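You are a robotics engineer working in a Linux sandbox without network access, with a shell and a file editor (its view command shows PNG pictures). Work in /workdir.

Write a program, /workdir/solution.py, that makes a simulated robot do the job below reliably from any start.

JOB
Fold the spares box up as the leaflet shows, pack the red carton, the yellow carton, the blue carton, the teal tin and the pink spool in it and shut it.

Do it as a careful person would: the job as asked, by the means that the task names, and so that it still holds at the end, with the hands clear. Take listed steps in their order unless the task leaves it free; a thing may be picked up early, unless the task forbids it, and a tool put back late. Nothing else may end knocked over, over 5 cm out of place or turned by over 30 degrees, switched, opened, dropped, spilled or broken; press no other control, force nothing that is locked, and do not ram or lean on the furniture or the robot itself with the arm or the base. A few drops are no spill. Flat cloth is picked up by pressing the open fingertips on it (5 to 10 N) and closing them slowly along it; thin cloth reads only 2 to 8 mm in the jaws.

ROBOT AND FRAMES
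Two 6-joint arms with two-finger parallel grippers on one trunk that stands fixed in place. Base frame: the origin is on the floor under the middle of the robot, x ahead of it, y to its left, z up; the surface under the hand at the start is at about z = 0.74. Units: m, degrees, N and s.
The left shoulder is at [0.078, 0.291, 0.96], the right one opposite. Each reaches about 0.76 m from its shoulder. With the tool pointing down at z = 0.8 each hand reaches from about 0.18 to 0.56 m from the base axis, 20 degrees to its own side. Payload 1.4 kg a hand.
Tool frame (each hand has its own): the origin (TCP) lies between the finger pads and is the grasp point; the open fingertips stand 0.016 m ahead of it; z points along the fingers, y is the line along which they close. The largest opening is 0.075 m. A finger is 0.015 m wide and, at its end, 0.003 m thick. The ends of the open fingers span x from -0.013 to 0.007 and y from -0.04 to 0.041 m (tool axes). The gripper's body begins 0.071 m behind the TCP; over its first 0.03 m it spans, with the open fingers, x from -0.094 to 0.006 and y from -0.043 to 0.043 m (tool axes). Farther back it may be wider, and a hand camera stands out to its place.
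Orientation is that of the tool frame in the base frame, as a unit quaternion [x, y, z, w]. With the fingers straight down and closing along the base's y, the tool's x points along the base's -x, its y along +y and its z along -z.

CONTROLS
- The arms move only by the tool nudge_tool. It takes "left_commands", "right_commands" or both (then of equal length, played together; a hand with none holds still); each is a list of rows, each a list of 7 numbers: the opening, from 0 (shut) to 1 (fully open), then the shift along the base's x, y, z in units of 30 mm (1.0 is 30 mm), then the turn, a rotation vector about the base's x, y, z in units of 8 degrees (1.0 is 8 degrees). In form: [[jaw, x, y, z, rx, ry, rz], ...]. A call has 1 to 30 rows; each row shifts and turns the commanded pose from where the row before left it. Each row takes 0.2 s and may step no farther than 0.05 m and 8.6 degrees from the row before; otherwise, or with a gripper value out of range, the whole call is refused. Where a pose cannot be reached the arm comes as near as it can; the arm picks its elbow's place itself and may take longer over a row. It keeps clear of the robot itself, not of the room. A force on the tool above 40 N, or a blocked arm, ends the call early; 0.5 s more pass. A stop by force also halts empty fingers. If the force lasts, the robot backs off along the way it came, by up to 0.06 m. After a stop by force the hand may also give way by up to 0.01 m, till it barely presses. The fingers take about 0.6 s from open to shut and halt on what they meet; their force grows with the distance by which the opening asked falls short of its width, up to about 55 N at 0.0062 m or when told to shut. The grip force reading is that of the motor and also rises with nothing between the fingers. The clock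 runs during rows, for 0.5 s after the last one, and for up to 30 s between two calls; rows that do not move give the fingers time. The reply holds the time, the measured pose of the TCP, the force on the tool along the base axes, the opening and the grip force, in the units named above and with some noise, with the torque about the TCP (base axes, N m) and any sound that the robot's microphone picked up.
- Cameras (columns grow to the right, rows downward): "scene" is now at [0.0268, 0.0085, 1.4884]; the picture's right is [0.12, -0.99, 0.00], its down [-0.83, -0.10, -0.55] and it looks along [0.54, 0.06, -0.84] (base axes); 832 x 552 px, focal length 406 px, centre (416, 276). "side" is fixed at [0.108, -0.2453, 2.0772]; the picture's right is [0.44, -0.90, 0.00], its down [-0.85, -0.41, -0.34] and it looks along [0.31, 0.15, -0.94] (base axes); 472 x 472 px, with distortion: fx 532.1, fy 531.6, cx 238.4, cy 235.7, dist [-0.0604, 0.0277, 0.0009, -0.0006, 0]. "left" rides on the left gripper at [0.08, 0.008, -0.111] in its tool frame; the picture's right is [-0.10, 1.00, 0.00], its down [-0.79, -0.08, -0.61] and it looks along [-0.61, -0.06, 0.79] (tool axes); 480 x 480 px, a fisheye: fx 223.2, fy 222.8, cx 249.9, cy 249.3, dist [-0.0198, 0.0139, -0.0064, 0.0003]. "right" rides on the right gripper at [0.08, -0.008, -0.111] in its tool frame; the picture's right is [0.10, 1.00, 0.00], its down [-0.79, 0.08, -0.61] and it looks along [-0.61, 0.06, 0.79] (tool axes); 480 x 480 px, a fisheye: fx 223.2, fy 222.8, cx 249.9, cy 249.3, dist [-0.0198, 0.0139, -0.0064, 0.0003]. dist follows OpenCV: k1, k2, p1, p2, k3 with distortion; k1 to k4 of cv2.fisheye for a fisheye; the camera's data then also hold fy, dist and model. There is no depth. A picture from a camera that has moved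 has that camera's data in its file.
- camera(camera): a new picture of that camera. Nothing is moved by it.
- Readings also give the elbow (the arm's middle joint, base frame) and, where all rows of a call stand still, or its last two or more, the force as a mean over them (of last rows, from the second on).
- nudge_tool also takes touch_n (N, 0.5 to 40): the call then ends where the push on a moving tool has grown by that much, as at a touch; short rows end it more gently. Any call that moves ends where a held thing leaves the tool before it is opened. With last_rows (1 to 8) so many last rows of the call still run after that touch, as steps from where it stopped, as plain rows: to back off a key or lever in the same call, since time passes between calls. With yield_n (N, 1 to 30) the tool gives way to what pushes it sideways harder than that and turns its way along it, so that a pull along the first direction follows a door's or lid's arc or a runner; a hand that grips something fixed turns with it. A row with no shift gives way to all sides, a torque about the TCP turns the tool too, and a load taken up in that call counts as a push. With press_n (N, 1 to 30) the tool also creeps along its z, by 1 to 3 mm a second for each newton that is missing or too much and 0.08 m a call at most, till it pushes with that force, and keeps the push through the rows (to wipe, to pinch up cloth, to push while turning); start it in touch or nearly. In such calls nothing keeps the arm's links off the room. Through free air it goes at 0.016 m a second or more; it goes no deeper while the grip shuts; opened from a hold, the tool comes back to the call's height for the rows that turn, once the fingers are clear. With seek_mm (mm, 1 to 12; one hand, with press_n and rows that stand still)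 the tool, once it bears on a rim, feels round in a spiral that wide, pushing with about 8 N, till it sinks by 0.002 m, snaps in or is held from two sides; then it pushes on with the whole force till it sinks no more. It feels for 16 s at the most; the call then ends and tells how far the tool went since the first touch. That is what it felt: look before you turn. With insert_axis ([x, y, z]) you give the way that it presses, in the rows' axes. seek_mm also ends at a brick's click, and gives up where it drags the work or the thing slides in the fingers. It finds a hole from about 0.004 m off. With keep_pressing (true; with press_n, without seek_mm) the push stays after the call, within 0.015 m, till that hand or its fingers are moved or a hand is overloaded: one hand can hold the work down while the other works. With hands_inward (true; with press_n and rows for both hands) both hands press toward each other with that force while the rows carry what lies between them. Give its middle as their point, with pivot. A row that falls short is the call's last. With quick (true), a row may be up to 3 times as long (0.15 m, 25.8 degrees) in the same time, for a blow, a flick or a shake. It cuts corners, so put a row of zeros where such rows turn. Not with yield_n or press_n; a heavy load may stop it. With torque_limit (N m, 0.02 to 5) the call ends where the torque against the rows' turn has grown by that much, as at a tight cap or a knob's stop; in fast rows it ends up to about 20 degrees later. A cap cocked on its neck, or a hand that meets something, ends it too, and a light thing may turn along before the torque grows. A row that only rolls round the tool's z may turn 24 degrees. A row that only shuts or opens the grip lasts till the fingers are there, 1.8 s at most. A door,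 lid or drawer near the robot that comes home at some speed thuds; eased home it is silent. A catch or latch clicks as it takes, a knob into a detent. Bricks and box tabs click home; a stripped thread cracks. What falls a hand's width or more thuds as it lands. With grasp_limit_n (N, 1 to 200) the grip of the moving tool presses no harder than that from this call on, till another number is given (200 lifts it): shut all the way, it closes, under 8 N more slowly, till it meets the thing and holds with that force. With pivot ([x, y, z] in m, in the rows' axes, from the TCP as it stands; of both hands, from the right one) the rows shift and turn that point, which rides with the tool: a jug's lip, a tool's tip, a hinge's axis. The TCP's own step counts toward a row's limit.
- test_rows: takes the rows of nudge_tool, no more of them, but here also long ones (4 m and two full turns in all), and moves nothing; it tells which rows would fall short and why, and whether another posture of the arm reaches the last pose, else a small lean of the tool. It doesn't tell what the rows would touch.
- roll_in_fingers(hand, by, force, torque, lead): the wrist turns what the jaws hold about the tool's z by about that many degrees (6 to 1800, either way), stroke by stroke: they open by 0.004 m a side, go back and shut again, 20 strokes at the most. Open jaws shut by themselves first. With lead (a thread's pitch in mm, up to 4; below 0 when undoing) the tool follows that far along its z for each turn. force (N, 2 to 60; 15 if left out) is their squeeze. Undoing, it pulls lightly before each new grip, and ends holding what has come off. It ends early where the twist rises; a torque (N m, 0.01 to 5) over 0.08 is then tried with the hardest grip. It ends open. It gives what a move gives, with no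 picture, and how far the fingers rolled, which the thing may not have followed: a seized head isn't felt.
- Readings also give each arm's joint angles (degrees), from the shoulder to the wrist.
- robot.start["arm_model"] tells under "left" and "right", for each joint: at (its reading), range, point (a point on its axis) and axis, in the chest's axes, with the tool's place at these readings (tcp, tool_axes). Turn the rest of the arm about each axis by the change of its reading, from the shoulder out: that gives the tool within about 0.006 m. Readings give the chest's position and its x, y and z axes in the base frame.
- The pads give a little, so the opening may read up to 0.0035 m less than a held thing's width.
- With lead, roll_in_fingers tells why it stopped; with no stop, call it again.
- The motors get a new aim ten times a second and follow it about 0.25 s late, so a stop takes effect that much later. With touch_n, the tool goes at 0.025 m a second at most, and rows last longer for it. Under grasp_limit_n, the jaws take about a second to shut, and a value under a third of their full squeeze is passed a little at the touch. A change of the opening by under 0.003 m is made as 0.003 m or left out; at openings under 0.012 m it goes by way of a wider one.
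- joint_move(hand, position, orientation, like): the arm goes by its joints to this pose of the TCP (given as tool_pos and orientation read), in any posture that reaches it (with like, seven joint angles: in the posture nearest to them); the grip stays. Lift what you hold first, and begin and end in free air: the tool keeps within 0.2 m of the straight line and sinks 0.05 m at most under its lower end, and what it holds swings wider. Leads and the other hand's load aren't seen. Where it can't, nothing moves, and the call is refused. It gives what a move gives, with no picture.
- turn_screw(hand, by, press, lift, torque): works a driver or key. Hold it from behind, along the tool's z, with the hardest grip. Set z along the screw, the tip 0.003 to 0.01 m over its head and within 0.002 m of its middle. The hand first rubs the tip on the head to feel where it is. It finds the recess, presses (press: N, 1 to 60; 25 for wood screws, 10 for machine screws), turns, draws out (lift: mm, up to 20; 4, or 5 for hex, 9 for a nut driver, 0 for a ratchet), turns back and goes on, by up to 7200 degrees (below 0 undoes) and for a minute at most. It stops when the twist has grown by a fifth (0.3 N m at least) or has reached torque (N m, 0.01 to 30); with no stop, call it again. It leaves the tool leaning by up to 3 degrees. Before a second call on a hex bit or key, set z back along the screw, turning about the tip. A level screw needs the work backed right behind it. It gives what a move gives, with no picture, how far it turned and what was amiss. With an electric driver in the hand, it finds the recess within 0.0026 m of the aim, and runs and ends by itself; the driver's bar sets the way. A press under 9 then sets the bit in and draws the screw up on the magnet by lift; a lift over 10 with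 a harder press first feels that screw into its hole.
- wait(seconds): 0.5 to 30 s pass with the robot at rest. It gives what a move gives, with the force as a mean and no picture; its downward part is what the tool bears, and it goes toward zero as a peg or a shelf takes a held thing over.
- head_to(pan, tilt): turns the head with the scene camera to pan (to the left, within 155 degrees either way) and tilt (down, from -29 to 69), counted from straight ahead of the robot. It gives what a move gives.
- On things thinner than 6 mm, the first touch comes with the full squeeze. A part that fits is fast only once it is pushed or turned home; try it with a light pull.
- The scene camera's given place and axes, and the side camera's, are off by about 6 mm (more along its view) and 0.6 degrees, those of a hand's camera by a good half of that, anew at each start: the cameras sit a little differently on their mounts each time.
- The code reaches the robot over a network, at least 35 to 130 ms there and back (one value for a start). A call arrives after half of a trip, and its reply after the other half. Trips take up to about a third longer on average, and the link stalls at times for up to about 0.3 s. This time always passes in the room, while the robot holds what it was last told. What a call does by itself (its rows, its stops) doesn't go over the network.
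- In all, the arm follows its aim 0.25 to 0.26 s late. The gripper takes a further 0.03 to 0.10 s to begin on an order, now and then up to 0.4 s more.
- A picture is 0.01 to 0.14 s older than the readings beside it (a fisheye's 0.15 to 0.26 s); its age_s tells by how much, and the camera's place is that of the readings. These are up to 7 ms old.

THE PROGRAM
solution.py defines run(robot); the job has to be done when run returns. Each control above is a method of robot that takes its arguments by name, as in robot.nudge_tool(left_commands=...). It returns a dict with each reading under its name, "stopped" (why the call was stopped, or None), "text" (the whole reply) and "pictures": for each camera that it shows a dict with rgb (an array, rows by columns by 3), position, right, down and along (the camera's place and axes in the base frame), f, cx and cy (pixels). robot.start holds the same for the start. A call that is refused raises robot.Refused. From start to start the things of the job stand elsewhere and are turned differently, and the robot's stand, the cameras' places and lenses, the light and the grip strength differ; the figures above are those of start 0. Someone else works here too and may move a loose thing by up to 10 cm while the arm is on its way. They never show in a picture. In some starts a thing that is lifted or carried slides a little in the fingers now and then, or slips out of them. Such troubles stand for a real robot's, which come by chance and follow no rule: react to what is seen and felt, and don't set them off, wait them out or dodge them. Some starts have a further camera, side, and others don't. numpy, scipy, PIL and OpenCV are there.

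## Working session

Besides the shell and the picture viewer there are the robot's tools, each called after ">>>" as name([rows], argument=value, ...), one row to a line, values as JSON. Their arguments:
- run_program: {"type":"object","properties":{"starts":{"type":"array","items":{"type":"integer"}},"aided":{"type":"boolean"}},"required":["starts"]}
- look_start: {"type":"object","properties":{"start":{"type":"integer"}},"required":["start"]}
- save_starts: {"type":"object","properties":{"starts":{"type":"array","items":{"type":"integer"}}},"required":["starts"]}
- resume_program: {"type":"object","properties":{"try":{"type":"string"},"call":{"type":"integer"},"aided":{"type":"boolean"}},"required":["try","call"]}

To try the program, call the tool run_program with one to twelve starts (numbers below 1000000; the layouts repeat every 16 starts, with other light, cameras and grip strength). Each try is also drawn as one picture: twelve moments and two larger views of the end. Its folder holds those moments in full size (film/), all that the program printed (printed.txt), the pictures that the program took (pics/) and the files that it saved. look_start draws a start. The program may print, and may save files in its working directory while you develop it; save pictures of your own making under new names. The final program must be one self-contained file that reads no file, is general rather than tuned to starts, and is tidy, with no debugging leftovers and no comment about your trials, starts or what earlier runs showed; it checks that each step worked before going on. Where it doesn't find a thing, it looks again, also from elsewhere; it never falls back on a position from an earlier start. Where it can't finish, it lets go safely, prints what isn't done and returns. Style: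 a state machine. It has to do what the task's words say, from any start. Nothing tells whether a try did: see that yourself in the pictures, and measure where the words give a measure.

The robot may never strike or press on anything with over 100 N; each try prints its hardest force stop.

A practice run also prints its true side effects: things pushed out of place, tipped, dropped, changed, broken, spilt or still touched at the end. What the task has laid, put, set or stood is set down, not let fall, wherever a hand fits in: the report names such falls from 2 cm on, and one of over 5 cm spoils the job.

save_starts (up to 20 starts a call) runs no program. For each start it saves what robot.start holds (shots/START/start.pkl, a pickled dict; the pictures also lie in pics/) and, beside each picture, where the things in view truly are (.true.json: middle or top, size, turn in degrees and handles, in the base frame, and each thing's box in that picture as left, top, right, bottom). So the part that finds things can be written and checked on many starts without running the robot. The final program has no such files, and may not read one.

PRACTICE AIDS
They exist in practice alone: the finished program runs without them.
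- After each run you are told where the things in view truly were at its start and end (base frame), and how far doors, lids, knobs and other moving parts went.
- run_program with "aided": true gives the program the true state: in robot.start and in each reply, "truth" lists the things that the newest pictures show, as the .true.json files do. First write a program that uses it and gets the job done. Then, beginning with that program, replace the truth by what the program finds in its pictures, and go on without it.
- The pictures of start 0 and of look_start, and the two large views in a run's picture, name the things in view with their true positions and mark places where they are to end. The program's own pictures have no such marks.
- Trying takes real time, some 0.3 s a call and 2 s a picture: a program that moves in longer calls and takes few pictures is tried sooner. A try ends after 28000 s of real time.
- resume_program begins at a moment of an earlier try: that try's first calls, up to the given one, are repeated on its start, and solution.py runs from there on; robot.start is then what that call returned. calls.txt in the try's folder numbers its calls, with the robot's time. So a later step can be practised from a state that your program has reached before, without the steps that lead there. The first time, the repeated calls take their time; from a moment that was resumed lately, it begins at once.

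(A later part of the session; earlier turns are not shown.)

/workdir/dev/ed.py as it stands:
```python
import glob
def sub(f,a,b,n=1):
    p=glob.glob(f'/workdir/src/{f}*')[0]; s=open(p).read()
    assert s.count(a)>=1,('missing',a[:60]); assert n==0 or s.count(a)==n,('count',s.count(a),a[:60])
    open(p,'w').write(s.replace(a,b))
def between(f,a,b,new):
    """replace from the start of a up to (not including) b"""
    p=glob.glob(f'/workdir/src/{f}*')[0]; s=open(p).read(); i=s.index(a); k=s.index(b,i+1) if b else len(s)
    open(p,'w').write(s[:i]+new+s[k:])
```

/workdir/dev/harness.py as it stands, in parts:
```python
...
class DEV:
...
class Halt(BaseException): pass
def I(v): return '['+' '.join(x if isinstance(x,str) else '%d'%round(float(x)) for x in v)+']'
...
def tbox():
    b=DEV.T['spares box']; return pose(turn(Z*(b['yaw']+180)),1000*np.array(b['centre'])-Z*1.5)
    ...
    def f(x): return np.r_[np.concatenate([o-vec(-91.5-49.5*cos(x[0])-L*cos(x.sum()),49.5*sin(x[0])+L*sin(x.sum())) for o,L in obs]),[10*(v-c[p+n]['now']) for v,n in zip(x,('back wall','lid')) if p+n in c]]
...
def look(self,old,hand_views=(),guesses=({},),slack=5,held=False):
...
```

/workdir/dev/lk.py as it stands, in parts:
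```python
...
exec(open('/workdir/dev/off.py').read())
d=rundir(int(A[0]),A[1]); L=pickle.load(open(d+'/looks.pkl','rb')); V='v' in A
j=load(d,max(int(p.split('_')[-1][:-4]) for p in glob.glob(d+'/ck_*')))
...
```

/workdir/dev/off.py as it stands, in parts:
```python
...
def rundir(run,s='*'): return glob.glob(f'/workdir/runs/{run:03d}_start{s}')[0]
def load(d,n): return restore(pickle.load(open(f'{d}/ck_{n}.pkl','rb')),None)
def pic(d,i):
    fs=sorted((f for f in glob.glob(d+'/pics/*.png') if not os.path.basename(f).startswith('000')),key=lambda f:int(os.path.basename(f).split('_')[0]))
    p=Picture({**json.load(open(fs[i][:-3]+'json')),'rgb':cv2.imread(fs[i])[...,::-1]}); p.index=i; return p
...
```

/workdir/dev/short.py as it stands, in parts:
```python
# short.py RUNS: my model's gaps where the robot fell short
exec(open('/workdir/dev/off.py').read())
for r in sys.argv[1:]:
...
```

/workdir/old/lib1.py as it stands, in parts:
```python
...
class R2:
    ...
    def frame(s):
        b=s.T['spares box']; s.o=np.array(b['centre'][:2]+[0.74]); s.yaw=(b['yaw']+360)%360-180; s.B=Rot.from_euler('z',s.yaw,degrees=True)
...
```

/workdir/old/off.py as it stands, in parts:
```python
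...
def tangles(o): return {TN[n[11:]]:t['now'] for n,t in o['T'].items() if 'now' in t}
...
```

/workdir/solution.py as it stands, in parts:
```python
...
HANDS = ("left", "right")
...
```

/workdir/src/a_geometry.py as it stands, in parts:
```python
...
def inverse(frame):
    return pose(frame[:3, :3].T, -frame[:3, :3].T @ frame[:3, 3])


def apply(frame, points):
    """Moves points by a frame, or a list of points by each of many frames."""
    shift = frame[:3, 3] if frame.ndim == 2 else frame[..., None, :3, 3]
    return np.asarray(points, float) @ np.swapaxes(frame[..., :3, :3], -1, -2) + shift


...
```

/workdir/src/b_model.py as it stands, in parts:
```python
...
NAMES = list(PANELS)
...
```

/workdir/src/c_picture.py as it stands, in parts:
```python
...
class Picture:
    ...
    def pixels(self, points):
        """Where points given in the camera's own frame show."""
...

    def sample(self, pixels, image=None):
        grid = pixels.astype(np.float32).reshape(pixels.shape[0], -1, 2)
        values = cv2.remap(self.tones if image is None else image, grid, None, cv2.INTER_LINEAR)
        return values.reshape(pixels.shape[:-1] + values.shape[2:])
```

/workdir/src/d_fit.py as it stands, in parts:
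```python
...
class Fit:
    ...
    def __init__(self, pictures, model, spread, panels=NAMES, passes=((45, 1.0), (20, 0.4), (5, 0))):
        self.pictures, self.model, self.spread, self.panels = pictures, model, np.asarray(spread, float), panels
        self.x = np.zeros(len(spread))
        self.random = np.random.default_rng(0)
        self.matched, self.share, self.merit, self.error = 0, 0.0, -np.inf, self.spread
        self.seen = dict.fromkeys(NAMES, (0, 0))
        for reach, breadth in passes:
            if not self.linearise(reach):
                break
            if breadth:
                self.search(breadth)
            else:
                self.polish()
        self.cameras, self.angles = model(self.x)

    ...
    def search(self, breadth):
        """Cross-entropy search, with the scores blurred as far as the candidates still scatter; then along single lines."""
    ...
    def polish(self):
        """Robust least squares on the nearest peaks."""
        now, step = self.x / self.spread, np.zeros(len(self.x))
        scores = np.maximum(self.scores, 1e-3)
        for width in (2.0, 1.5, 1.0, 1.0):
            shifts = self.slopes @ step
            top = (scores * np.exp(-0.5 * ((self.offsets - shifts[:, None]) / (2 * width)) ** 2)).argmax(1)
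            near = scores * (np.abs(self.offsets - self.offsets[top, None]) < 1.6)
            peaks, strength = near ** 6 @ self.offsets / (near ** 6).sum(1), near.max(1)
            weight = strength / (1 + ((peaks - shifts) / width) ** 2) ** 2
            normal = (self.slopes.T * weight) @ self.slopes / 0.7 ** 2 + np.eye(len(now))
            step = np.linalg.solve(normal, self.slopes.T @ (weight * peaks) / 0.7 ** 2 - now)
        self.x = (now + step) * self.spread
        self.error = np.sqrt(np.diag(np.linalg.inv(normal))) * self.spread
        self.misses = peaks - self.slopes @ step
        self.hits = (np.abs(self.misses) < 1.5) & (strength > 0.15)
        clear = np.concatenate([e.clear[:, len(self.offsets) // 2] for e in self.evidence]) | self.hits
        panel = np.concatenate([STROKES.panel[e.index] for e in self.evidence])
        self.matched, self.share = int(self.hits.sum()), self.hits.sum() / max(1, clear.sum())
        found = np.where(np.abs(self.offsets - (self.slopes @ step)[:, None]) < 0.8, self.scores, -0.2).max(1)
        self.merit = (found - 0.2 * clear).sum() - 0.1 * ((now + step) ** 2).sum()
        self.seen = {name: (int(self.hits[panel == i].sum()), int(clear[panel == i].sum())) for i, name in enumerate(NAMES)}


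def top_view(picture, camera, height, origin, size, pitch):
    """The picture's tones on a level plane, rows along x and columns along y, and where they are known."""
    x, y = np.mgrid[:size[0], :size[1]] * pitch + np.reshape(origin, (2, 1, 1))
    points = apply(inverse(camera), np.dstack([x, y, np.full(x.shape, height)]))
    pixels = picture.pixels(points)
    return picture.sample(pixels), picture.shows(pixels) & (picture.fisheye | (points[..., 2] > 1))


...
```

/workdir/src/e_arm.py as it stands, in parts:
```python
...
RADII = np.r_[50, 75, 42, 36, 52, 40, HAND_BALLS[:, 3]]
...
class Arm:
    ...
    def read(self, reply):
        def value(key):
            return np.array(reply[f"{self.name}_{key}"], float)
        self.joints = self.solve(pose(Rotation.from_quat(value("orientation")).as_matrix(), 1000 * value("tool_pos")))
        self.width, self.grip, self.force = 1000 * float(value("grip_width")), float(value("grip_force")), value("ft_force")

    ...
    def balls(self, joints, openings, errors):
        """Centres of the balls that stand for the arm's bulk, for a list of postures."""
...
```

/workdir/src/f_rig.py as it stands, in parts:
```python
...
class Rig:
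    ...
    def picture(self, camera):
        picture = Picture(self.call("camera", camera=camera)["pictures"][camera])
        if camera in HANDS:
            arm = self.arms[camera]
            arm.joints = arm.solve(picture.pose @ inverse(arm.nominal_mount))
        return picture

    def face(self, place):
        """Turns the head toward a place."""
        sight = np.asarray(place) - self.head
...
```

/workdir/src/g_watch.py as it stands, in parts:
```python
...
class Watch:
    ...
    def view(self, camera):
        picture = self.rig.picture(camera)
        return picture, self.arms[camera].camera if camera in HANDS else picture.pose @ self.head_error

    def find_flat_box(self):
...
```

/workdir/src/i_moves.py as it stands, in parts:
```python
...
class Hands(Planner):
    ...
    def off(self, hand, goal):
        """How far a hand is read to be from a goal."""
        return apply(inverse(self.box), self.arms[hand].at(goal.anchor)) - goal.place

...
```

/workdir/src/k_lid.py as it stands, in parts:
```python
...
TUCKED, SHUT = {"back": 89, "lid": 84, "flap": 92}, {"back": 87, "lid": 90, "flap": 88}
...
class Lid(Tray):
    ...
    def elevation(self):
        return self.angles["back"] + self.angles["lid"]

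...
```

```bash
cd /workdir && sed -n '/def __init__/,/def pixels/p;/def shows/,/^$/p' src/c_picture.py | cut -c1-170; grep -n "\.seen\b\|\.error\b\|\.misses\|\.steps\|\.hits" src/*.py | grep -v "^src/d_fit" | head -3
```

```text
    def __init__(self, data):
        self.rgb = np.ascontiguousarray(data["rgb"])
        axes = np.array([data["right"], data["down"], data["along"]], float).T
        self.pose = pose(Rotation.from_matrix(axes).as_matrix(), 1000 * np.asarray(data["position"], float))
        self.focal = vec(data["f"], data.get("fy", data["f"]))
        self.centre = vec(data["cx"], data["cy"]) - 0.5
        self.fisheye = data.get("model") == "fisheye"
        self.dist = np.asarray(data.get("dist", np.zeros(5)), float)
        red, green, blue = np.moveaxis(np.log(self.rgb.astype(np.float32) + 4), 2, 0)
        # brightness, yellowness and redness; light and shade add to the first alone
        self.tones = np.dstack([(red + green + blue) / 3, (red + green) / 2 - blue, red - green])

    def pixels(self, points):
    def shows(self, pixels):
        height, width = self.rgb.shape[:2]
        inside = ((pixels > 3) & (pixels < [width - 4, height - 4])).all(-1)
        return inside & (np.linalg.norm(pixels - self.centre, axis=-1) < 236) if self.fisheye else inside
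```

```bash
cd /workdir && cat > /tmp/e.py <<'E'
exec(open('/workdir/dev/ed.py').read())
between('c_',"    def shows(","    def sample(",'''    def hide(self, centres, radii):
        """Leaves out what lies behind some balls, which are given in the camera's frame."""
        for (column, row), radius in zip(self.pixels(centres), self.focal[0] * radii / np.maximum(centres[:, 2], 100)):
            cv2.circle(self.open, (int(column), int(row)), int(radius), 0, -1)

    def shows(self, pixels):
        inside = self.sample(pixels, self.open) > 0.5
        return inside & (np.linalg.norm(pixels - self.centre, axis=-1) < 236) if self.fisheye else inside

''')
sub('c_',"        # brightness, yellow","        self.open = np.pad(np.ones_like(red[4:-4, 4:-4]), 4)\n        # brightness, yellow")
sub('g_',"""        return picture, self.arms[camera].camera if camera in HANDS else picture.pose @ self.head_error
""","""        if camera in HANDS:
            return picture, self.arms[camera].camera
        place = picture.pose @ self.head_error
        for arm in self.arms.values():
            picture.hide(apply(inverse(place), arm.balls(arm.joints[None], [arm.width], arm.errors)[0]), RADII)
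        return picture, place
""")
sub('d_f',"""        self.matched, self.share, self.merit, self.error = 0, 0.0, -np.inf, self.spread
        self.seen = dict.fromkeys(NAMES, (0, 0))
""","""        self.matched, self.share, self.merit = 0, 0.0, -np.inf
""")
between('d_f',"        self.error = np.sqrt","        found = np.where","""        hits = (np.abs(peaks - self.slopes @ step) < 1.5) & (strength > 0.15)
        clear = np.concatenate([e.clear[:, len(self.offsets) // 2] for e in self.evidence]) | hits
        self.matched, self.share = int(hits.sum()), hits.sum() / max(1, clear.sum())
""")
between('d_f',"        self.seen = {name","\n\ndef top_view","")
E
grep -n "def shows\|def sample\|def rays" src/c_picture.py; python3 /tmp/e.py; cat >> dev/off.py <<'E'
def replay(run,s,k,mask=True):
    """job and views as they were at look k"""
    d=rundir(run,s); L=pickle.load(open(d+'/looks.pkl','rb'))[k]
    j=load(d,max(n for n in (int(re.search(r'ck_(\d+)',f)[1]) for f in glob.glob(d+'/ck_*')) if n<=L['n']))
    rep=[r for n,c,kw,r in pickle.load(open(d+'/calls.pkl','rb')) if n<=L['n']][-1]
    V=[(pic(d,i),c) for i,c in L['views']]
    for a in j.arms.values():
        a.read(rep)
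        if mask: V[0][0].hide(apply(inverse(V[0][1]),a.balls(a.joints[None],[a.width],a.errors)[0]),RADII)
    j.box,j.angles=L['box'],dict(L['angles']); j.view=lambda c:V[0]; DEV.T=L['T']; DEV.n=L['n']
    return j,V,L
E
cat > /tmp/t.py <<'E'
exec(open('/workdir/dev/off.py').read())
def log(*a): pass
for s in map(int,sys.argv[1:]):
    Ls=pickle.load(open(rundir(81,s)+'/looks.pkl','rb')); out=[]
    for k,L in enumerate(Ls):
        g=L['guesses']; T=tangles(L['T'])
        if g[0].get('lid')==65 and T['back']>80:
            j,V,L=replay(81,s,k); j.angles.update(back=90); j.look(V[1:],[{'lid':x} for x in (62,78,50,40)],8)
            out.append('L%.0f(%.0f)'%(j.angles['lid'],T['lid']+T['back']-90)+I((j.box-tbox())[:2,3]))
        elif g[0]==TUCKED:
            j,V,L=replay(81,s,k); j.look(V[1:],g,held=True)
            out.append('T%.0f(%.0f)'%(j.elevation()+j.angles['flap'],T['lid']+T['back']+T['flap']))
        if s==15 and g[0].get('lid')==65 and T['lid']>70:
            j.look(V[1:],[TUCKED,{"back": 90, "lid": 79, "flap": 70},{"back": 90, "lid": 84, "flap": 48}],held=True)
            out.append('T%.0f(%.0f)'%(j.elevation()+j.angles['flap'],T['lid']+T['back']+T['flap']))
    print(s,*out)
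E
(python3 /tmp/t.py 1 4 6 8 10 & python3 /tmp/t.py 9 11 14 15; wait)
```

```text
35:    def shows(self, pixels):
40:    def sample(self, pixels, image=None):
1 L63(58)[1 -2] T232(233) L61(61)[1 0] T260(235) L61(62)[1 1] T236(237) L70(70)[2 0] T268(266)
4 L57(58)[5 -1] T266(265)
6 L55(56)[1 5] L65(48)[6 -22] T263(227) L64(64)[2 5] T261(266)
8 L60(60)[-3 -2] T261(263)
10 L54(57)[3 1] L66(69)[2 2] T262(262)
9 L54(56)[-2 -1] L56(56)[-2 1] L40(38)[-1 0] L43(43)[-1 2] L40(39)[-1 0] L66(66)[-2 0] T263(267)
11 L60(61)[5 0] T264(265)
14 L58(63)[-4 -1] T262(263)
15 L66(65)[7 -1] L77(74)[7 -3] T237(240) L79(79)[8 -3] T235(241) L85(84)[9 -4] T219(220) L85(84)[8 -3] T213(214)
```

```bash
cd /workdir && wc -l src/*.py && cat src/k_lid.py
```

```text
   103 src/a_geometry.py
   125 src/b_model.py
    50 src/c_picture.py
   198 src/d_fit.py
    98 src/d_spares.py
   191 src/e_arm.py
   150 src/f_rig.py
   103 src/g_watch.py
   182 src/h_plan.py
   265 src/i_moves.py
   318 src/j_tray.py
   207 src/k_lid.py
    96 src/l_pack.py
   191 src/m_machine.py
  2277 total
# ---------------------------------------------------------------- the lid

LID = 172.0
UPRIGHT, RAISED = {"back": 89, "lid": 28}, {"back": 33, "lid": 8}
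TUCKED, SHUT = {"back": 89, "lid": 84, "flap": 92}, {"back": 87, "lid": 90, "flap": 88}
WINGS = ("far wing", "near wing")
# grips on a wing: the peak that it allows, which way round the hand is, its skew, and its place on the flat blank
WING_GRIPS = ((168, 1, 25, 126, -270), (129, 1, 0, 126, -270), (125, -1, 10, 134, -277))


def lid_closer(lean, slope, back, lid, lever, opening=0):
    """One finger on the lid's outside, a lever from its crease; opened, the other one comes down behind the back wall.

    A lid that lies flatter than the fingers rides on them with its end.
    """
    frame = panel_frames({"back": back, "lid": lid})["lid"] @ pose(position=PANELS["lid"].hinge * Y)
    axes, anchor = upright(0, (-lean, -slope)), jaw(1, opening + 5.4 * (back + lid < 140))
    if back + lid < 58:
        ramp = turn(X * (slope - 9))
        return Goal(apply(frame, -LID * Y) - 22 * ramp[:, 2], axes, opening, anchor, 1.2 * ramp[:, 1])
    return Goal(apply(frame, -lever * Y), axes, opening, anchor, 200 / max(lever, 50) * (frame[:3, 2] + 0.2 * frame[:3, 1]))


def lid_holder(lean, slope, lid, press=3.5):
    return lid_closer(lean, slope, 90, lid, 48 / sin(lid), 56).but(force=(0, 2.5, -press))


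def tucker(lean, slope, lid, out):
    """One finger on the end of the nearly shut lid and the other one on its flap, so far out from the crease."""
    axes, width = upright(0, (-lean, slope)), 32
    v, z = -91.5 + LID * sin(lid), 52.6 + LID * cos(lid)
    place = (0, v + out, z + (out - width * axes[1, 1]) * cos(lid) / sin(lid) + width * axes[2, 1])
    return Goal(place, axes, width, jaw(1, width), (0, (out - 13) / 5.5, -1.5))


def stages(stops, step):
    """Crease angles on the way through some stops, no more than a step apart."""
    way = stops[:1]
    for stop in stops[1:]:
        start, end = way[-1], {**way[-1], **stop}
        count = int(max(abs(end[name] - start[name]) for name in start) / step) + 1
        way += [{name: start[name] + (end[name] - start[name]) * k / count for name in start} for k in range(1, count + 1)]
    return way


class Lid(Tray):
    """Raises the lid, folds its wings and its flap, and shuts it."""

    def raise_lid(self):
        """One hand tips the tray until the other can scoop up the lid's end, take hold of it and swing it upright."""
        rise = 42 - self.elevation()
        caught = {"back": self.angles["back"] + 0.56 * rise, "lid": self.angles["lid"] + 0.44 * rise}
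        tipped = about((0, 93, 0), -X * 0.28 * rise)
        low, high = (apply(panel_frames(angles)["lid"], -353 * Y) for angles in (self.angles, caught))

        def swing(skew, step=12):
            grip = face_grip((0, -303, CARD / 2), Y * cos(skew) + X * sin(skew), 1).but(force=(0, -1, 1.3))
            up, down = ([grip.moved(panel_frames(angles)["lid"]) for angles in stages(stops, step)]
                        for stops in ([caught, {"back": 70, "lid": 16}, UPRIGHT], [UPRIGHT, RAISED]))
            scoop = up[0].but(opening=66, anchor=jaw(-1, 66))
            return scoop.slack(apply(tipped, low) - high), scoop, up, [goal.slack() for goal in down[1:]]

        def make(flip, along, lean, skew):
            under, _, up, down = swing(skew, 35)
            return {"left": [self.wall_grip("near side", flip, along, lean)], "right": [under.but(-Y * 60), under, *up, down[-1].back(65)]}
        *hold, skew = self.arrange(make, [(42, 8), (15, 15), (18, 12)], SIGNS, ["back"])
        self.take_wall("left", self.wall_grip("near side", *hold))
        hold, (under, scoop, up, down) = self.here("left"), swing(skew)
        self.fly("right", under.but(-Y * 60))
        self.expect(RAISED, {"back": 0, "lid": 25})
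        self.go("left", hold.moved(tipped), rest=2)
        self.go("right", under, speed=60)
        self.go_both(hold.but(force=-8 * Z), scoop, speed=60)
        self.go("right", up[0].but(opening=14, anchor=jaw(-1, 14)))
        self.close_on_card("right", up[0])
        self.go("right", *up, speed=60, rest=2)
        self.go("right", *down, speed=100)
        self.leave_card("right", 65)
        self.leave_wall("left")
        self.review("right")

    def bend(self, name, manner, kinds, values):
        """Takes a part of the lid by its faces and folds it over, while the other hand holds the tray.

        manner(kind, skew) gives the grip on the flat blank and the stops on the way to the peak and back. The
        values are the skew, and by how much the lid is lifted as the stroke begins and at its peak.
        """
        def stroke(kind, skew, first, last, step=14):
            def at(angles):
                lift = np.interp(angles[name], (self.angles[name], stops[-2][name]), (first * flat, last))
                return grip.moved(panel_frames({**angles, "back": min(85, angles["back"] + lift)})[name])
            (grip, stops), flat = manner(kind, skew), np.interp(self.angles[name], (15, 35), (1, 0))
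            way = stages([self.angles, *stops[:-1]], step)
            entry = at(self.angles).but(place=apply(panel_frames(self.angles)[name], grip.place), opening=44)
            return entry, list(map(at, way)), list(map(at, stages([way[-1], stops[-1]], step)[1:])), way[-1][name]

        def make(wall, flip, kind, along, lean, *values):
            entry, there, back, peak = stroke(kind, *values, 24)
            return {"left": [self.wall_grip(wall, flip, along, lean)], "toll": 3 * (peak < 130),
                    "right": [entry, entry.back(38), *there, *back, back[-1].back(36).but(opening=24)]}
        wall, flip, kind, along, lean, *values = self.arrange(
            make, [(20, 25), (8, 20), *values], product(("near side", "front"), (1, -1), kinds), ["back"], 10 if self.packed else 5)
        self.take_wall("left", self.wall_grip(wall, flip, along, lean))
        self.go("left", self.here("left").but(force=-3 * Z))
        self.fly("right", stroke(kind, *values)[0].back(38))
        self.confirm("right", "back", "lid")
        entry, there, back, peak = stroke(kind, *values)
        self.go("right", entry.back(38), entry, there[0].but(opening=20), speed=70)
        self.expect({name: set_after(peak - 10), "back": self.angles["back"], "lid": self.angles["lid"]}, {name: 0})
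        self.close_on_card("right", there[0])
        self.go("right", *there, speed=80, rest=2)
        self.go("right", *back, speed=80)
        self.leave_card("right")
        self.leave_wall("left")
        self.review("right")

    def fold_wing(self, name):
        """Only a skewed grip takes a wing all the way; a straighter one, which needs less room, may begin the fold."""
        def manner(kind, turned):
            out, (peak, flip, skew, u, v) = PANELS[name].outward, WING_GRIPS[kind]
            grip = face_grip(vec(0, v, CARD / 2) + out * u, Y * cos(skew + turned) - out * sin(skew + turned), flip * out[0])
            return grip, [{name: peak}, {name: set_after(peak - 10) + 10}]
        self.bend(name, manner, range(1 if self.angles[name] > 35 else 3), [(0, 5), (3, 10), (15, 18)])

    def fold_flap(self, peak):
        def manner(flip, skew):
            return (face_grip((0, -334, CARD / 2), Y * cos(skew) + X * sin(skew), flip),
                    [dict(zip(("back", "lid", "flap"), stop)) for stop in ((16, 15, 100), (10, 12, peak), (20, 15, 86))])
        self.bend("flap", manner, (1, -1), [(15, 25), (0, 7), (0, 5)])

    def shut_lid(self):
        """One hand swings the lid down till the wings are in and backs the box; the other tucks the flap in."""
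        def make(lean, slope, holder_lean, *tuck):
            grip, waiting = self.wall_grip("front", -1, 0, holder_lean).but(Z * 8), tucker(*tuck, 74, 15).slack((0, 55, 20))
            return {"left": [grip, grip, waiting, tucker(*tuck, 64, 15).slack(Z * 30), tucker(*tuck, 81, -4)],
                    "right": [lid_closer(lean, slope, 20, 15, 150).but(-Y * 40), lid_closer(lean, slope, 90, 15, 125),
                              lid_closer(lean, slope, 90, 40, 85, 70), lid_holder(lean, slope, 63), lid_holder(lean, slope, 91, 6)]}
        values = self.arrange(make, [(5, 6), (32, 4), (20, 10), (15, 6), (35, 4)], moving=["back"])
        (grip, _, waiting, *_), closer, tuck = make(*values)["left"], values[:2], values[3:]
        self.expect(SHUT, {"back": 54, "lid": 48, "flap": 60}, {"back": 68, "lid": 57, "flap": 74})
        self.swing_lid(closer, grip, waiting)
        for _ in range(3):
            self.go("right", lid_holder(*closer, 63), rest=1)
            self.look([self.view("left")], [{"back": 90, "lid": lid, "flap": self.angles["flap"]} for lid in (65, 52, 40)] + [TUCKED])
            if self.elevation() < 147:
                raise Trouble("the wings don't go into the box")
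            if not self.is_tucked():
                self.tuck_flap(closer, tuck, waiting)
            if self.is_tucked():
                break
        else:
            raise Trouble("the flap doesn't go into the box")
        press = waiting.but(place=(0, 68, 49), force=-3 * Z)
        self.go("left", press.slack(Z * 45), speed=80)
        self.go_both(press, lid_holder(*closer, 91, 6), speed=25, rest=2)
        self.go("right", lid_holder(*closer, 91).slack(), lid_holder(*closer, 91).slack(Z * 70, opening=62))
        self.go("left", press.slack(Z * 30), waiting.but(opening=OPEN), speed=60, rest=3)
        self.angles.update(SHUT)
        self.review("left")

    def elevation(self):
        return self.angles["back"] + self.angles["lid"]

    def is_tucked(self):
        return self.elevation() > 166 and self.angles["flap"] > 82

    def swing_lid(self, closer, grip, waiting):
        """Raises the back wall before the lid comes down; a lid that has been down before is pushed near its crease."""
        back, lid = self.angles["back"], self.angles["lid"]
        fresh = lid < 28
        up = [lid_closer(*closer, angle, lid + 6, np.interp(angle, (75, 90), (150, 125)) if fresh else 22)
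              for angle in np.linspace(back - 10, 90, 7)]
        down = [lid_closer(*closer, 90, *stop) for stop in ((30, 105, 40), (40, 85, 70), (52, 65, OPEN), (67, 52, OPEN))
                if stop[0] > min(lid, 60)]
        if fresh:
            self.take_wall("left", grip)
        else:
            self.travel("left", waiting)
            self.go("left", *(waiting.but(place=(0, v, 25), opening=0) for v in (115, 96)), speed=70)
        if fresh or back < 80:
            self.fly("right", up[0].slack(-Y * 40))
            self.go("right", up[0].slack())
            self.go("right", *up[1:], speed=80, rest=1)
        else:
            self.travel("right", down[0])
        if fresh:
            self.leave_wall("left")
        self.go("left", waiting, speed=80)
        for goal in down:
            self.go("right", goal, speed=60, rest=1)

    def tuck_flap(self, closer, tuck, waiting):
        """Folds the flap in while it is well over the front wall, following the lid where it gives way, and lowers it."""
        first = min(self.elevation() - 89, 72)
        start = tucker(*tuck, first, 15).slack()
        self.go("left", start.but((0, 45, 30)), speed=80)
        shift = self.settle("left", start.but(Z * 25))
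        self.go("left", start.but(shift), rest=1)
        for lid, out in ((first, 4), (first, -3), (72, -4), (75, -5), (78, -5), (81, -4)):
            push, hold = tucker(*tuck, lid, out), lid_holder(*closer, lid - 2)
            self.go_both(push.but(shift), hold, speed=30)
            shift = np.clip(shift - 0.6 * (self.off("left", push) - Y * min(self.off("right", hold)[1], 0)), -15, 15)
        self.go("right", lid_holder(*closer, 84), speed=30, rest=1)
        self.go("left", tucker(*tuck, 81, 30).slack(Z * 25), waiting, speed=50, rest=1)
        self.look([self.view("left")], [TUCKED, {"back": 90, "lid": 79, "flap": 70}], held=True)
```

```bash
cd /workdir && cat src/m_machine.py
```

```text
# ---------------------------------------------------------------- the state machine

class State(Enum):
    """The states, the job's own in their order, each with its purpose and how many turns it may take."""
    SURVEY = "finding the flat box", 4
    CALIBRATE = "calibrating the arms", 7
    SIDES = "raising the sides", 12
    EARS = "folding the ears in", 18
    FRONT_WALL = "raising the front wall", 8
    ROLL_OVER = "rolling the inner wall over", 6
    TABS = "locking the tabs", 7
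    LID = "raising the lid", 5
    WINGS = "folding the wings", 12
    FLAP = "folding the flap", 8
    PACK = "packing the spares", 24
    SHUT = "shutting the lid", 7
    RECOVER = "getting the hands clear", 4
    DONE = "done", 0
    GIVEN_UP = "given up", 0

    def __init__(self, purpose, turns):
        self.purpose, self.turns = purpose, turns


class Job(Packer):
    """Each state checks whether its part is done and then hands on; else it makes one attempt and comes round again."""

    def __init__(self, robot):
        super().__init__(robot)
        self.stage, self.calibrated, self.turns, self.attempts = State.SURVEY, set(), Counter(), Counter()

    def run(self):
        handlers = {
            State.SURVEY: self.survey, State.CALIBRATE: self.calibrate_arms, State.SIDES: self.sides, State.EARS: self.ears,
            State.FRONT_WALL: self.front_wall, State.ROLL_OVER: self.inner_wall, State.TABS: self.tabs, State.LID: self.lid,
            State.WINGS: self.wings, State.FLAP: self.flap, State.PACK: self.pack, State.SHUT: self.shut, State.RECOVER: self.recover}
        state = self.stage
        while state in handlers:
            self.turns[state] += 1
            if state not in (State.RECOVER, self.stage):
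                self.rig.shortfalls = 0
            if state is not State.RECOVER:
                self.stage, self.turns[State.RECOVER] = state, 0
            try:
                state = handlers[state]() if self.turns[state] <= state.turns else State.GIVEN_UP
            except Trouble as trouble:
                print(f"Trouble while {state.purpose}: {trouble}")
                state = State.RECOVER
        if state is State.DONE:
            print("The box is folded, packed and shut.")
        else:
            self.give_up()

    def survey(self):
        self.rig.move({hand: [goal] for hand, goal in PARKED.items()}, 150, free=True)
        self.find_flat_box()
        self.find_spares()
        return State.CALIBRATE

    def calibrate_arms(self):
        hand = next((hand for hand in HANDS if hand not in self.calibrated), None)
        if hand is None:
            return State.SIDES
        self.attempts[hand] += 1
        before, agreed = self.box, self.calibrate(hand, self.attempts[hand])
        self.look()
        if agreed and self.moved_by(before) < 5:
            self.calibrated.add(hand)
        else:
            self.arms[hand].errors *= 0
        return State.CALIBRATE

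    def sides(self):
        order = ("near side", "far side") if self.box[0, 3] > 405 else ("far side", "near side")
        name = next((name for name in order if self.angles[name] < 85), None)
        if name is None:
            return State.EARS
        if self.angles[name] > 15 or self.start_side(name):
            self.sweep_side(name)
        return State.SIDES

    def ears(self):
        name = next((name for name in EARS if self.angles[name] < 81), None)
        if name is None:
            return State.FRONT_WALL
        self.fold_ear(name)
        return State.EARS

    def front_wall(self):
        if self.angles["front"] > 28:
            return State.ROLL_OVER
        if self.front_slope() > 10 or self.start_front():
            self.lift_front()
        return State.FRONT_WALL

    def inner_wall(self):
        if self.is_rolled():
            return State.TABS
        self.roll_over()
        return State.ROLL_OVER

    def is_rolled(self):
        return self.angles["front"] > 78 and self.angles["top"] + self.angles["inner"] > 150

    def tabs(self):
        if self.is_rolled():
            self.press_tabs()
        if not self.is_rolled():
            return State.ROLL_OVER
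        if self.rig.clicks >= 2:
            self.angles.update(LOCKED)
            return State.LID
        self.seat_tabs()
        return State.TABS

    def lid(self):
        if self.angles["back"] > 22 and self.elevation() > 28:
            return State.WINGS
        self.raise_lid()
        return State.LID

    def wings(self):
        name = next((name for name in WINGS if self.angles[name] < 87 - 4 * self.attempts[name]), None)
        if name is None:
            return State.FLAP
        try:
            self.fold_wing(name)
        except Cramped:
            if self.packed:
                raise
            return State.PACK  # with the spares out of the way there is more room
        self.attempts[name] = min(self.attempts[name] + (self.angles[name] > 72), 3)
        return State.WINGS

    def flap(self):
        if self.angles["flap"] > 65:
            return State.PACK
        self.fold_flap(141 + 5 * min(self.attempts["flap"], 3))
        self.attempts["flap"] += self.angles["flap"] > 50
        return State.FLAP

    def pack(self):
        self.find_spares()
        for name in SPARES:
            if name not in self.spares:
                self.search_spare(name)
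            if name in self.packed and not self.is_inside(name):
                self.packed.remove(name)
            if name not in self.packed:
                self.pack_spare(name)
                return State.PACK
        return State.SHUT if self.angles["flap"] > 65 else State.WINGS

    def shut(self):
        if self.is_tucked() and self.angles["back"] > 83 and self.elevation() > 173:
            self.find_spares()
            if not any(seen.match > 0.5 for seen in self.spares.values()):
                return State.DONE
            self.guesses = [{"back": 54, "lid": 48, "flap": flap} for flap in (74, 60)]
            raise Trouble("spares are still to be seen")
        self.shut_lid()
        return State.SHUT

    def recover(self):
        if self.box is not None:
            self.let_go()
            if len(self.calibrated) == len(HANDS):
                self.look_out(0, 170)
            self.review(*(hand for hand in HANDS if not self.is_parked(hand)), slack=12)
        return self.stage

    def let_go(self):
        """Frees both hands as far as it can be done."""
        if self.rig.carrying:
            with suppress(Trouble):
                self.put_back()
        for hand in sorted(HANDS[::-1], key=lambda hand: self.headroom(hand) < -10):
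            for move in (self.withdraw, self.park):
                with suppress(Trouble):
                    if not self.is_parked(hand):
                        move(hand)

    def give_up(self):
        if self.box is not None:
            self.let_go()
        states, first = list(State), State.WINGS if self.stage is State.PACK and self.angles["flap"] <= 65 else self.stage
        print("Not done:", ", ".join(state.purpose for state in states[states.index(first):states.index(State.RECOVER)]))


def run(robot):
    Job(robot).run()
```

```bash
cd /workdir && cat src/f_rig.py src/g_watch.py
```

```text
# ---------------------------------------------------------------- the robot

HANDS = ("left", "right")
FULL_GRIP = 200


class Trouble(Exception):
    """A step went wrong."""


class Cramped(Trouble):
    """There is no room for a step."""


class Shortfall(Trouble):
    """The robot has kept an arm from meeting its body or the other arm."""


def other(hand):
    return HANDS[hand == "left"]


def stance(yaw=0.0, pitch=0.0, roll=0.0):
    """Tool axes: straight down with the camera behind, turned by roll, tips swung ahead by pitch, all turned by yaw."""
    return turn(Z * yaw) @ turn(-Y * pitch) @ turn(Z * roll) @ np.diag([-1.0, 1.0, -1.0])


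def upright(yaw, lean):
    """Tool axes: straight down and turned by yaw, then the body leant toward u and v by so many degrees."""
    return turn(np.cross(Z, (*lean[:2], 0))) @ stance(yaw)


def jaw(sign, width):
    """The end of one finger's inner face in the tool frame."""
    return TIP + Y * sign * width / 2


class Rig:
    """Moves the hands to true poses and takes pictures."""

    def __init__(self, robot):
        self.robot = robot
        self.arms = {hand: Arm(hand, robot.start) for hand in HANDS}
        self.head = 1000 * np.asarray(robot.start["pictures"]["scene"]["position"])
        self.clicks = self.shortfalls = 0
        self.carrying = False

    def call(self, control, **arguments):
        try:
            reply = getattr(self.robot, control)(**arguments)
        except self.robot.Refused as refusal:
            raise Trouble(f"refused: {refusal}") from None
        if "left_tool_pos" in reply:
            for arm in self.arms.values():
                arm.read(reply)
        self.clicks += sum(line.count("click") for line in reply.get("text", "").splitlines() if line.startswith("heard"))
        return reply

    def picture(self, camera):
        picture = Picture(self.call("camera", camera=camera)["pictures"][camera])
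        if camera in HANDS:
            arm = self.arms[camera]
            arm.joints = arm.solve(picture.pose @ inverse(arm.nominal_mount))
        return picture

    def face(self, place):
        """Turns the head toward a place."""
        sight = np.asarray(place) - self.head
        tilt = atan(-sight[2], np.hypot(*sight[:2]))
        self.call("head_to", pan=float(bearing(sight)), tilt=float(min(tilt, 68)))

    def move(self, paths, speed=120.0, rest=0, free=False, **options):
        """Takes each hand through its goals, at a speed in mm/s: in straight lines or, in free air, by its joints."""
        arms = {hand: self.arms[hand] for hand in paths}
        tracks = {hand: [(arm.aim - arm.lead, arm.goal)] for hand, arm in arms.items()}
        for ends in zip(*paths.values()):
            legs, count = {}, 1
            for (hand, arm), end in zip(arms.items(), ends):
                (aim, start), end_aim = tracks[hand][-1], arm.posture(end)
                if room(end_aim) < -3:
                    raise Trouble(f"the {hand} hand can't reach its place")
                way = max(np.linalg.norm(apply(arm.chain(end_aim)[0] - arm.chain(aim)[0], TIP)),
                          abs(end.opening - start.opening) / 2, (np.abs(end_aim - aim) * (6, 6, 6, 3.5, 3.5, 3.5)).max(),
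                          4.5 * np.linalg.norm(rotvec(end.axes @ start.axes.T)))
                legs[hand], count = (aim, start, end_aim, end), max(count, int(np.ceil(way / (0.2 * speed))))
            for hand, (aim, start, end_aim, end) in legs.items():
                for share in np.arange(1, count + 1) / count:
                    goal = start.toward(end, share)
                    tracks[hand].append((aim + (end_aim - aim) * share if free else arms[hand].posture(goal), goal))
        self.play({hand: self.ahead(arms[hand], track + track[-1:] * rest) for hand, track in tracks.items()}, options)
        for arm in arms.values() if free else ():
            drift = arm.joints + arm.lead - arm.aim
            arm.aim = arm.aim + drift - 0.7 * np.clip(drift, -1.5, 1.5)

    @staticmethod
    def ahead(arm, track):
        """A track with each joint's aim ahead by as much as friction holds it back."""
        result = [(arm.aim, arm.goal)]
        for (before, _), (joints, goal) in zip(track, track[1:]):
            arm.lead = np.clip(arm.lead + joints - before, -LAG, LAG)
            result.append((np.clip(joints + arm.lead, *LIMITS), goal))
        return result

    def rows(self, hand, track):
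        poses = self.arms[hand].chain(np.array([joints for joints, _ in track]))[0]
        return np.array([[np.clip(goal.opening / OPEN, 0, 1), *(b[:3, 3] - a[:3, 3]) / 30, *rotvec(b @ inverse(a)) / 8]
                         for a, b, (_, goal) in zip(poses, poses[1:], track[1:])])

    def play(self, tracks, options):
        """Sends tracks of joint aims as rows, and takes them up again after a harmless stop."""
        stops = 0
        while len(next(iter(tracks.values()))) > 1:
            rows = {hand: self.rows(hand, track[:31]) for hand, track in tracks.items()}
            steps = np.vstack(list(rows.values()))
            if np.linalg.norm(steps[:, 1:4], axis=1).max() > 1.6 or np.linalg.norm(steps[:, 4:], axis=1).max() > 1.06:
                tracks = {hand: track[:1] + [step for a, b in zip(track, track[1:]) for step in (((a[0] + b[0]) / 2, b[1]), b)]
                          for hand, track in tracks.items()}
                continue
            reply = self.call("nudge_tool", **{f"{hand}_commands": rows[hand].tolist() for hand in rows}, **options)
            stop, done = reply["stopped"], len(steps) // len(rows)
            done = min(done, int(re.search(r"row (\d+)|$", stop or reply["text"].partition("out of reach")[2])[1] or done))
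            resting = {hand: (arm.aim, arm.goal) for hand, arm in self.arms.items() if hand not in tracks}
            for hand, arm in self.arms.items():
                if hand in tracks:
                    arm.aim, arm.goal = tracks[hand][done]
                if stop or f"{hand} hand out of reach" in reply["text"] and np.linalg.norm(arm.goal.force) < 2:
                    arm.aim_here(arm.goal.opening)
            if "out of reach" in reply["text"]:
                self.shortfalls += 1
                raise Shortfall("a hand fell short of its way")
            if stop:
                stops += 1
                if stops > 3 or not self.is_harmless(stop, resting):
                    raise Trouble(stop)
                self.press_again(resting)
            tracks = {hand: [(self.arms[hand].aim, self.arms[hand].goal)] + track[done + (not stop):] for hand, track in tracks.items()}

    def is_harmless(self, stop, resting):
        """Whether a stop only tells that a card's edge has left the fingers, or of a jolt to a hand that holds the card down."""
        if "left the tool" in stop:
            return not self.carrying
        return any(f"({hand} hand)" in stop and goal.force[2] < -10 for hand, (_, goal) in resting.items())

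    def press_again(self, resting):
        """Gives a resting hand back the push that a stop has taken from it."""
        for hand, (aim, goal) in resting.items():
            if goal.force.any():
                self.play({hand: [(joints, goal) for joints in np.linspace(self.arms[hand].aim, aim, 9)]}, {})


# ---------------------------------------------------------------- keeping track of the box

PARKED = {"left": Goal((290, 450, 930), stance(30, 15), OPEN), "right": Goal((230, -570, 950), stance(-55, 20), OPEN)}


def family(names):
    """Some panels with all that hang on them."""
    result = set(names)
    for name, panel in PANELS.items():
        if panel.parent in result:
            result.add(name)
    return result


def slid(box, u, v, yaw):
    return box @ pose(turn(Z * yaw), (u, v, 0))


def slide(start, end, count):
    """Evenly spaced poses of the box on its way over the table, the last of them the end."""
    motion = inverse(start) @ end
    return np.array([slid(start, *motion[:2, 3] * share, bearing(motion[:3, 0]) * share) for share in np.arange(1, count + 1) / count])


class Watch:
    """What is known of the box and the spares, and the looks that keep it true."""

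    def __init__(self, robot):
        self.rig = Rig(robot)
        self.arms = self.rig.arms
        self.box = self.table = None
        self.angles = dict.fromkeys(NAMES[1:], 0.0)
        self.spares = {}
        self.head_error = np.eye(4)

    def view(self, camera):
        picture = self.rig.picture(camera)
        if camera in HANDS:
            return picture, self.arms[camera].camera
        place = picture.pose @ self.head_error
        for arm in self.arms.values():
            picture.hide(apply(inverse(place), arm.balls(arm.joints[None], [arm.width], arm.errors)[0]), RADII)
        return picture, place

    def find_flat_box(self):
        """Finds the flat blank, and from its known size the error in the scene camera's pose."""
        for x, y in ((430, -150), (350, -350), (450, 150), (600, -150)):
            self.rig.face((x, y, TABLE_Z))
            picture = self.rig.picture("scene")
            box = find_blank(picture)
            fit = Fit([picture], lambda x: ([inverse(slid(box, *x[:3])) @ picture.pose @ pose(turn(x[3:6]), x[6:])], {}),
                      [8, 8, 1.5, 0.4, 0.4, 0.4, 3, 3, 6], passes=((30, 1.0), (12, 0.4), (5, 0), (4, 0)))
            if fit.share > 0.7 and fit.matched > 70:
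                self.box, self.head_error = slid(box, *fit.x[:3]), pose(turn(fit.x[3:6]), fit.x[6:])
                self.table = Table(picture, picture.pose @ self.head_error, self.box)
                return
        raise Trouble("the flat box is nowhere to be seen")

    def find_spares(self):
        view = self.view("scene")
        sightings = {name: find_spare(name, *view, apply(self.box, (0, 130, 0)), 420) for name in SPARES}
        self.spares = {name: sighting for name, sighting in sightings.items() if sighting}

    def fit(self, views, box, angles, slack, loose, **more):
        """Fits the box's place (within about slack) and the loose angles (within about their values) to some views."""
        def model(x):
            drift = x[-9:] if slack else np.zeros(9)
            cameras = [about(apply(camera, 140 * Z), drift[3:6], drift[6:]) @ camera if picture.fisheye else camera
                       for picture, camera in views]
            return ([inverse(slid(box, *drift[:3])) @ camera for camera in cameras],
                    {**angles, **{name: angles[name] + change for name, change in zip(loose, x)}})
        spread = list(loose.values()) + [slack, slack, slack / 3.5, 0.4, 0.4, 1, 1, 1, 1] * bool(slack)
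        fit = Fit([picture for picture, _ in views], model, spread, **more)
        fit.box = slid(box, *fit.x[-9:-6]) if slack else box
        return fit

    def look(self, hand_views=(), guesses=({},), slack=5, held=False):
        """Measures the box's place and the creases named in the guesses, of which the first is the likeliest.

        A box that is held can't have gone far, and the arms may hide it.
        """
        views = [self.view("scene"), *hand_views]
        angles, doubted = {**self.angles, **guesses[0]}, dict.fromkeys(guesses[0], 5)
        loose = {**{name: 2 for name, angle in angles.items() if abs(angle) > 3}, **doubted}
        fit = self.fit(views, self.box, angles, slack, loose)
        if fit.share < 0.72 and not held:
            wide = max((self.fit(views[:1], slid(self.box, *offset), angles, 25, {})
                        for offset in product((0, -60, 60), (0, -60, 60), (0, -18, 18))), key=lambda each: each.merit)
            wide = self.fit(views, wide.box, angles, 4, loose)
            fit = wide if wide.merit > fit.merit + 5 else fit
        if len(guesses) > 1:
            views = [(picture, fit.box @ camera) for (picture, _), camera in zip(views, fit.cameras)]
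            rivals = [self.fit(views, fit.box, {**fit.angles, **guess}, max(slack - 5, 0), doubted, passes=((20, 1.0), (4, 0)))
                      for guess in guesses]
            best = max(rivals, key=lambda each: each.merit + (each is rivals[0]))
            fit = self.fit(views, best.box, best.angles, 2, loose, passes=((8, 0.4), (4, 0)))
        if fit.share > 0.6 and fit.matched > 25:
            self.box = fit.box
            self.angles.update({name: fit.angles[name] for name in doubted})
        elif not held:
            raise Trouble("the box doesn't look as it should")
```

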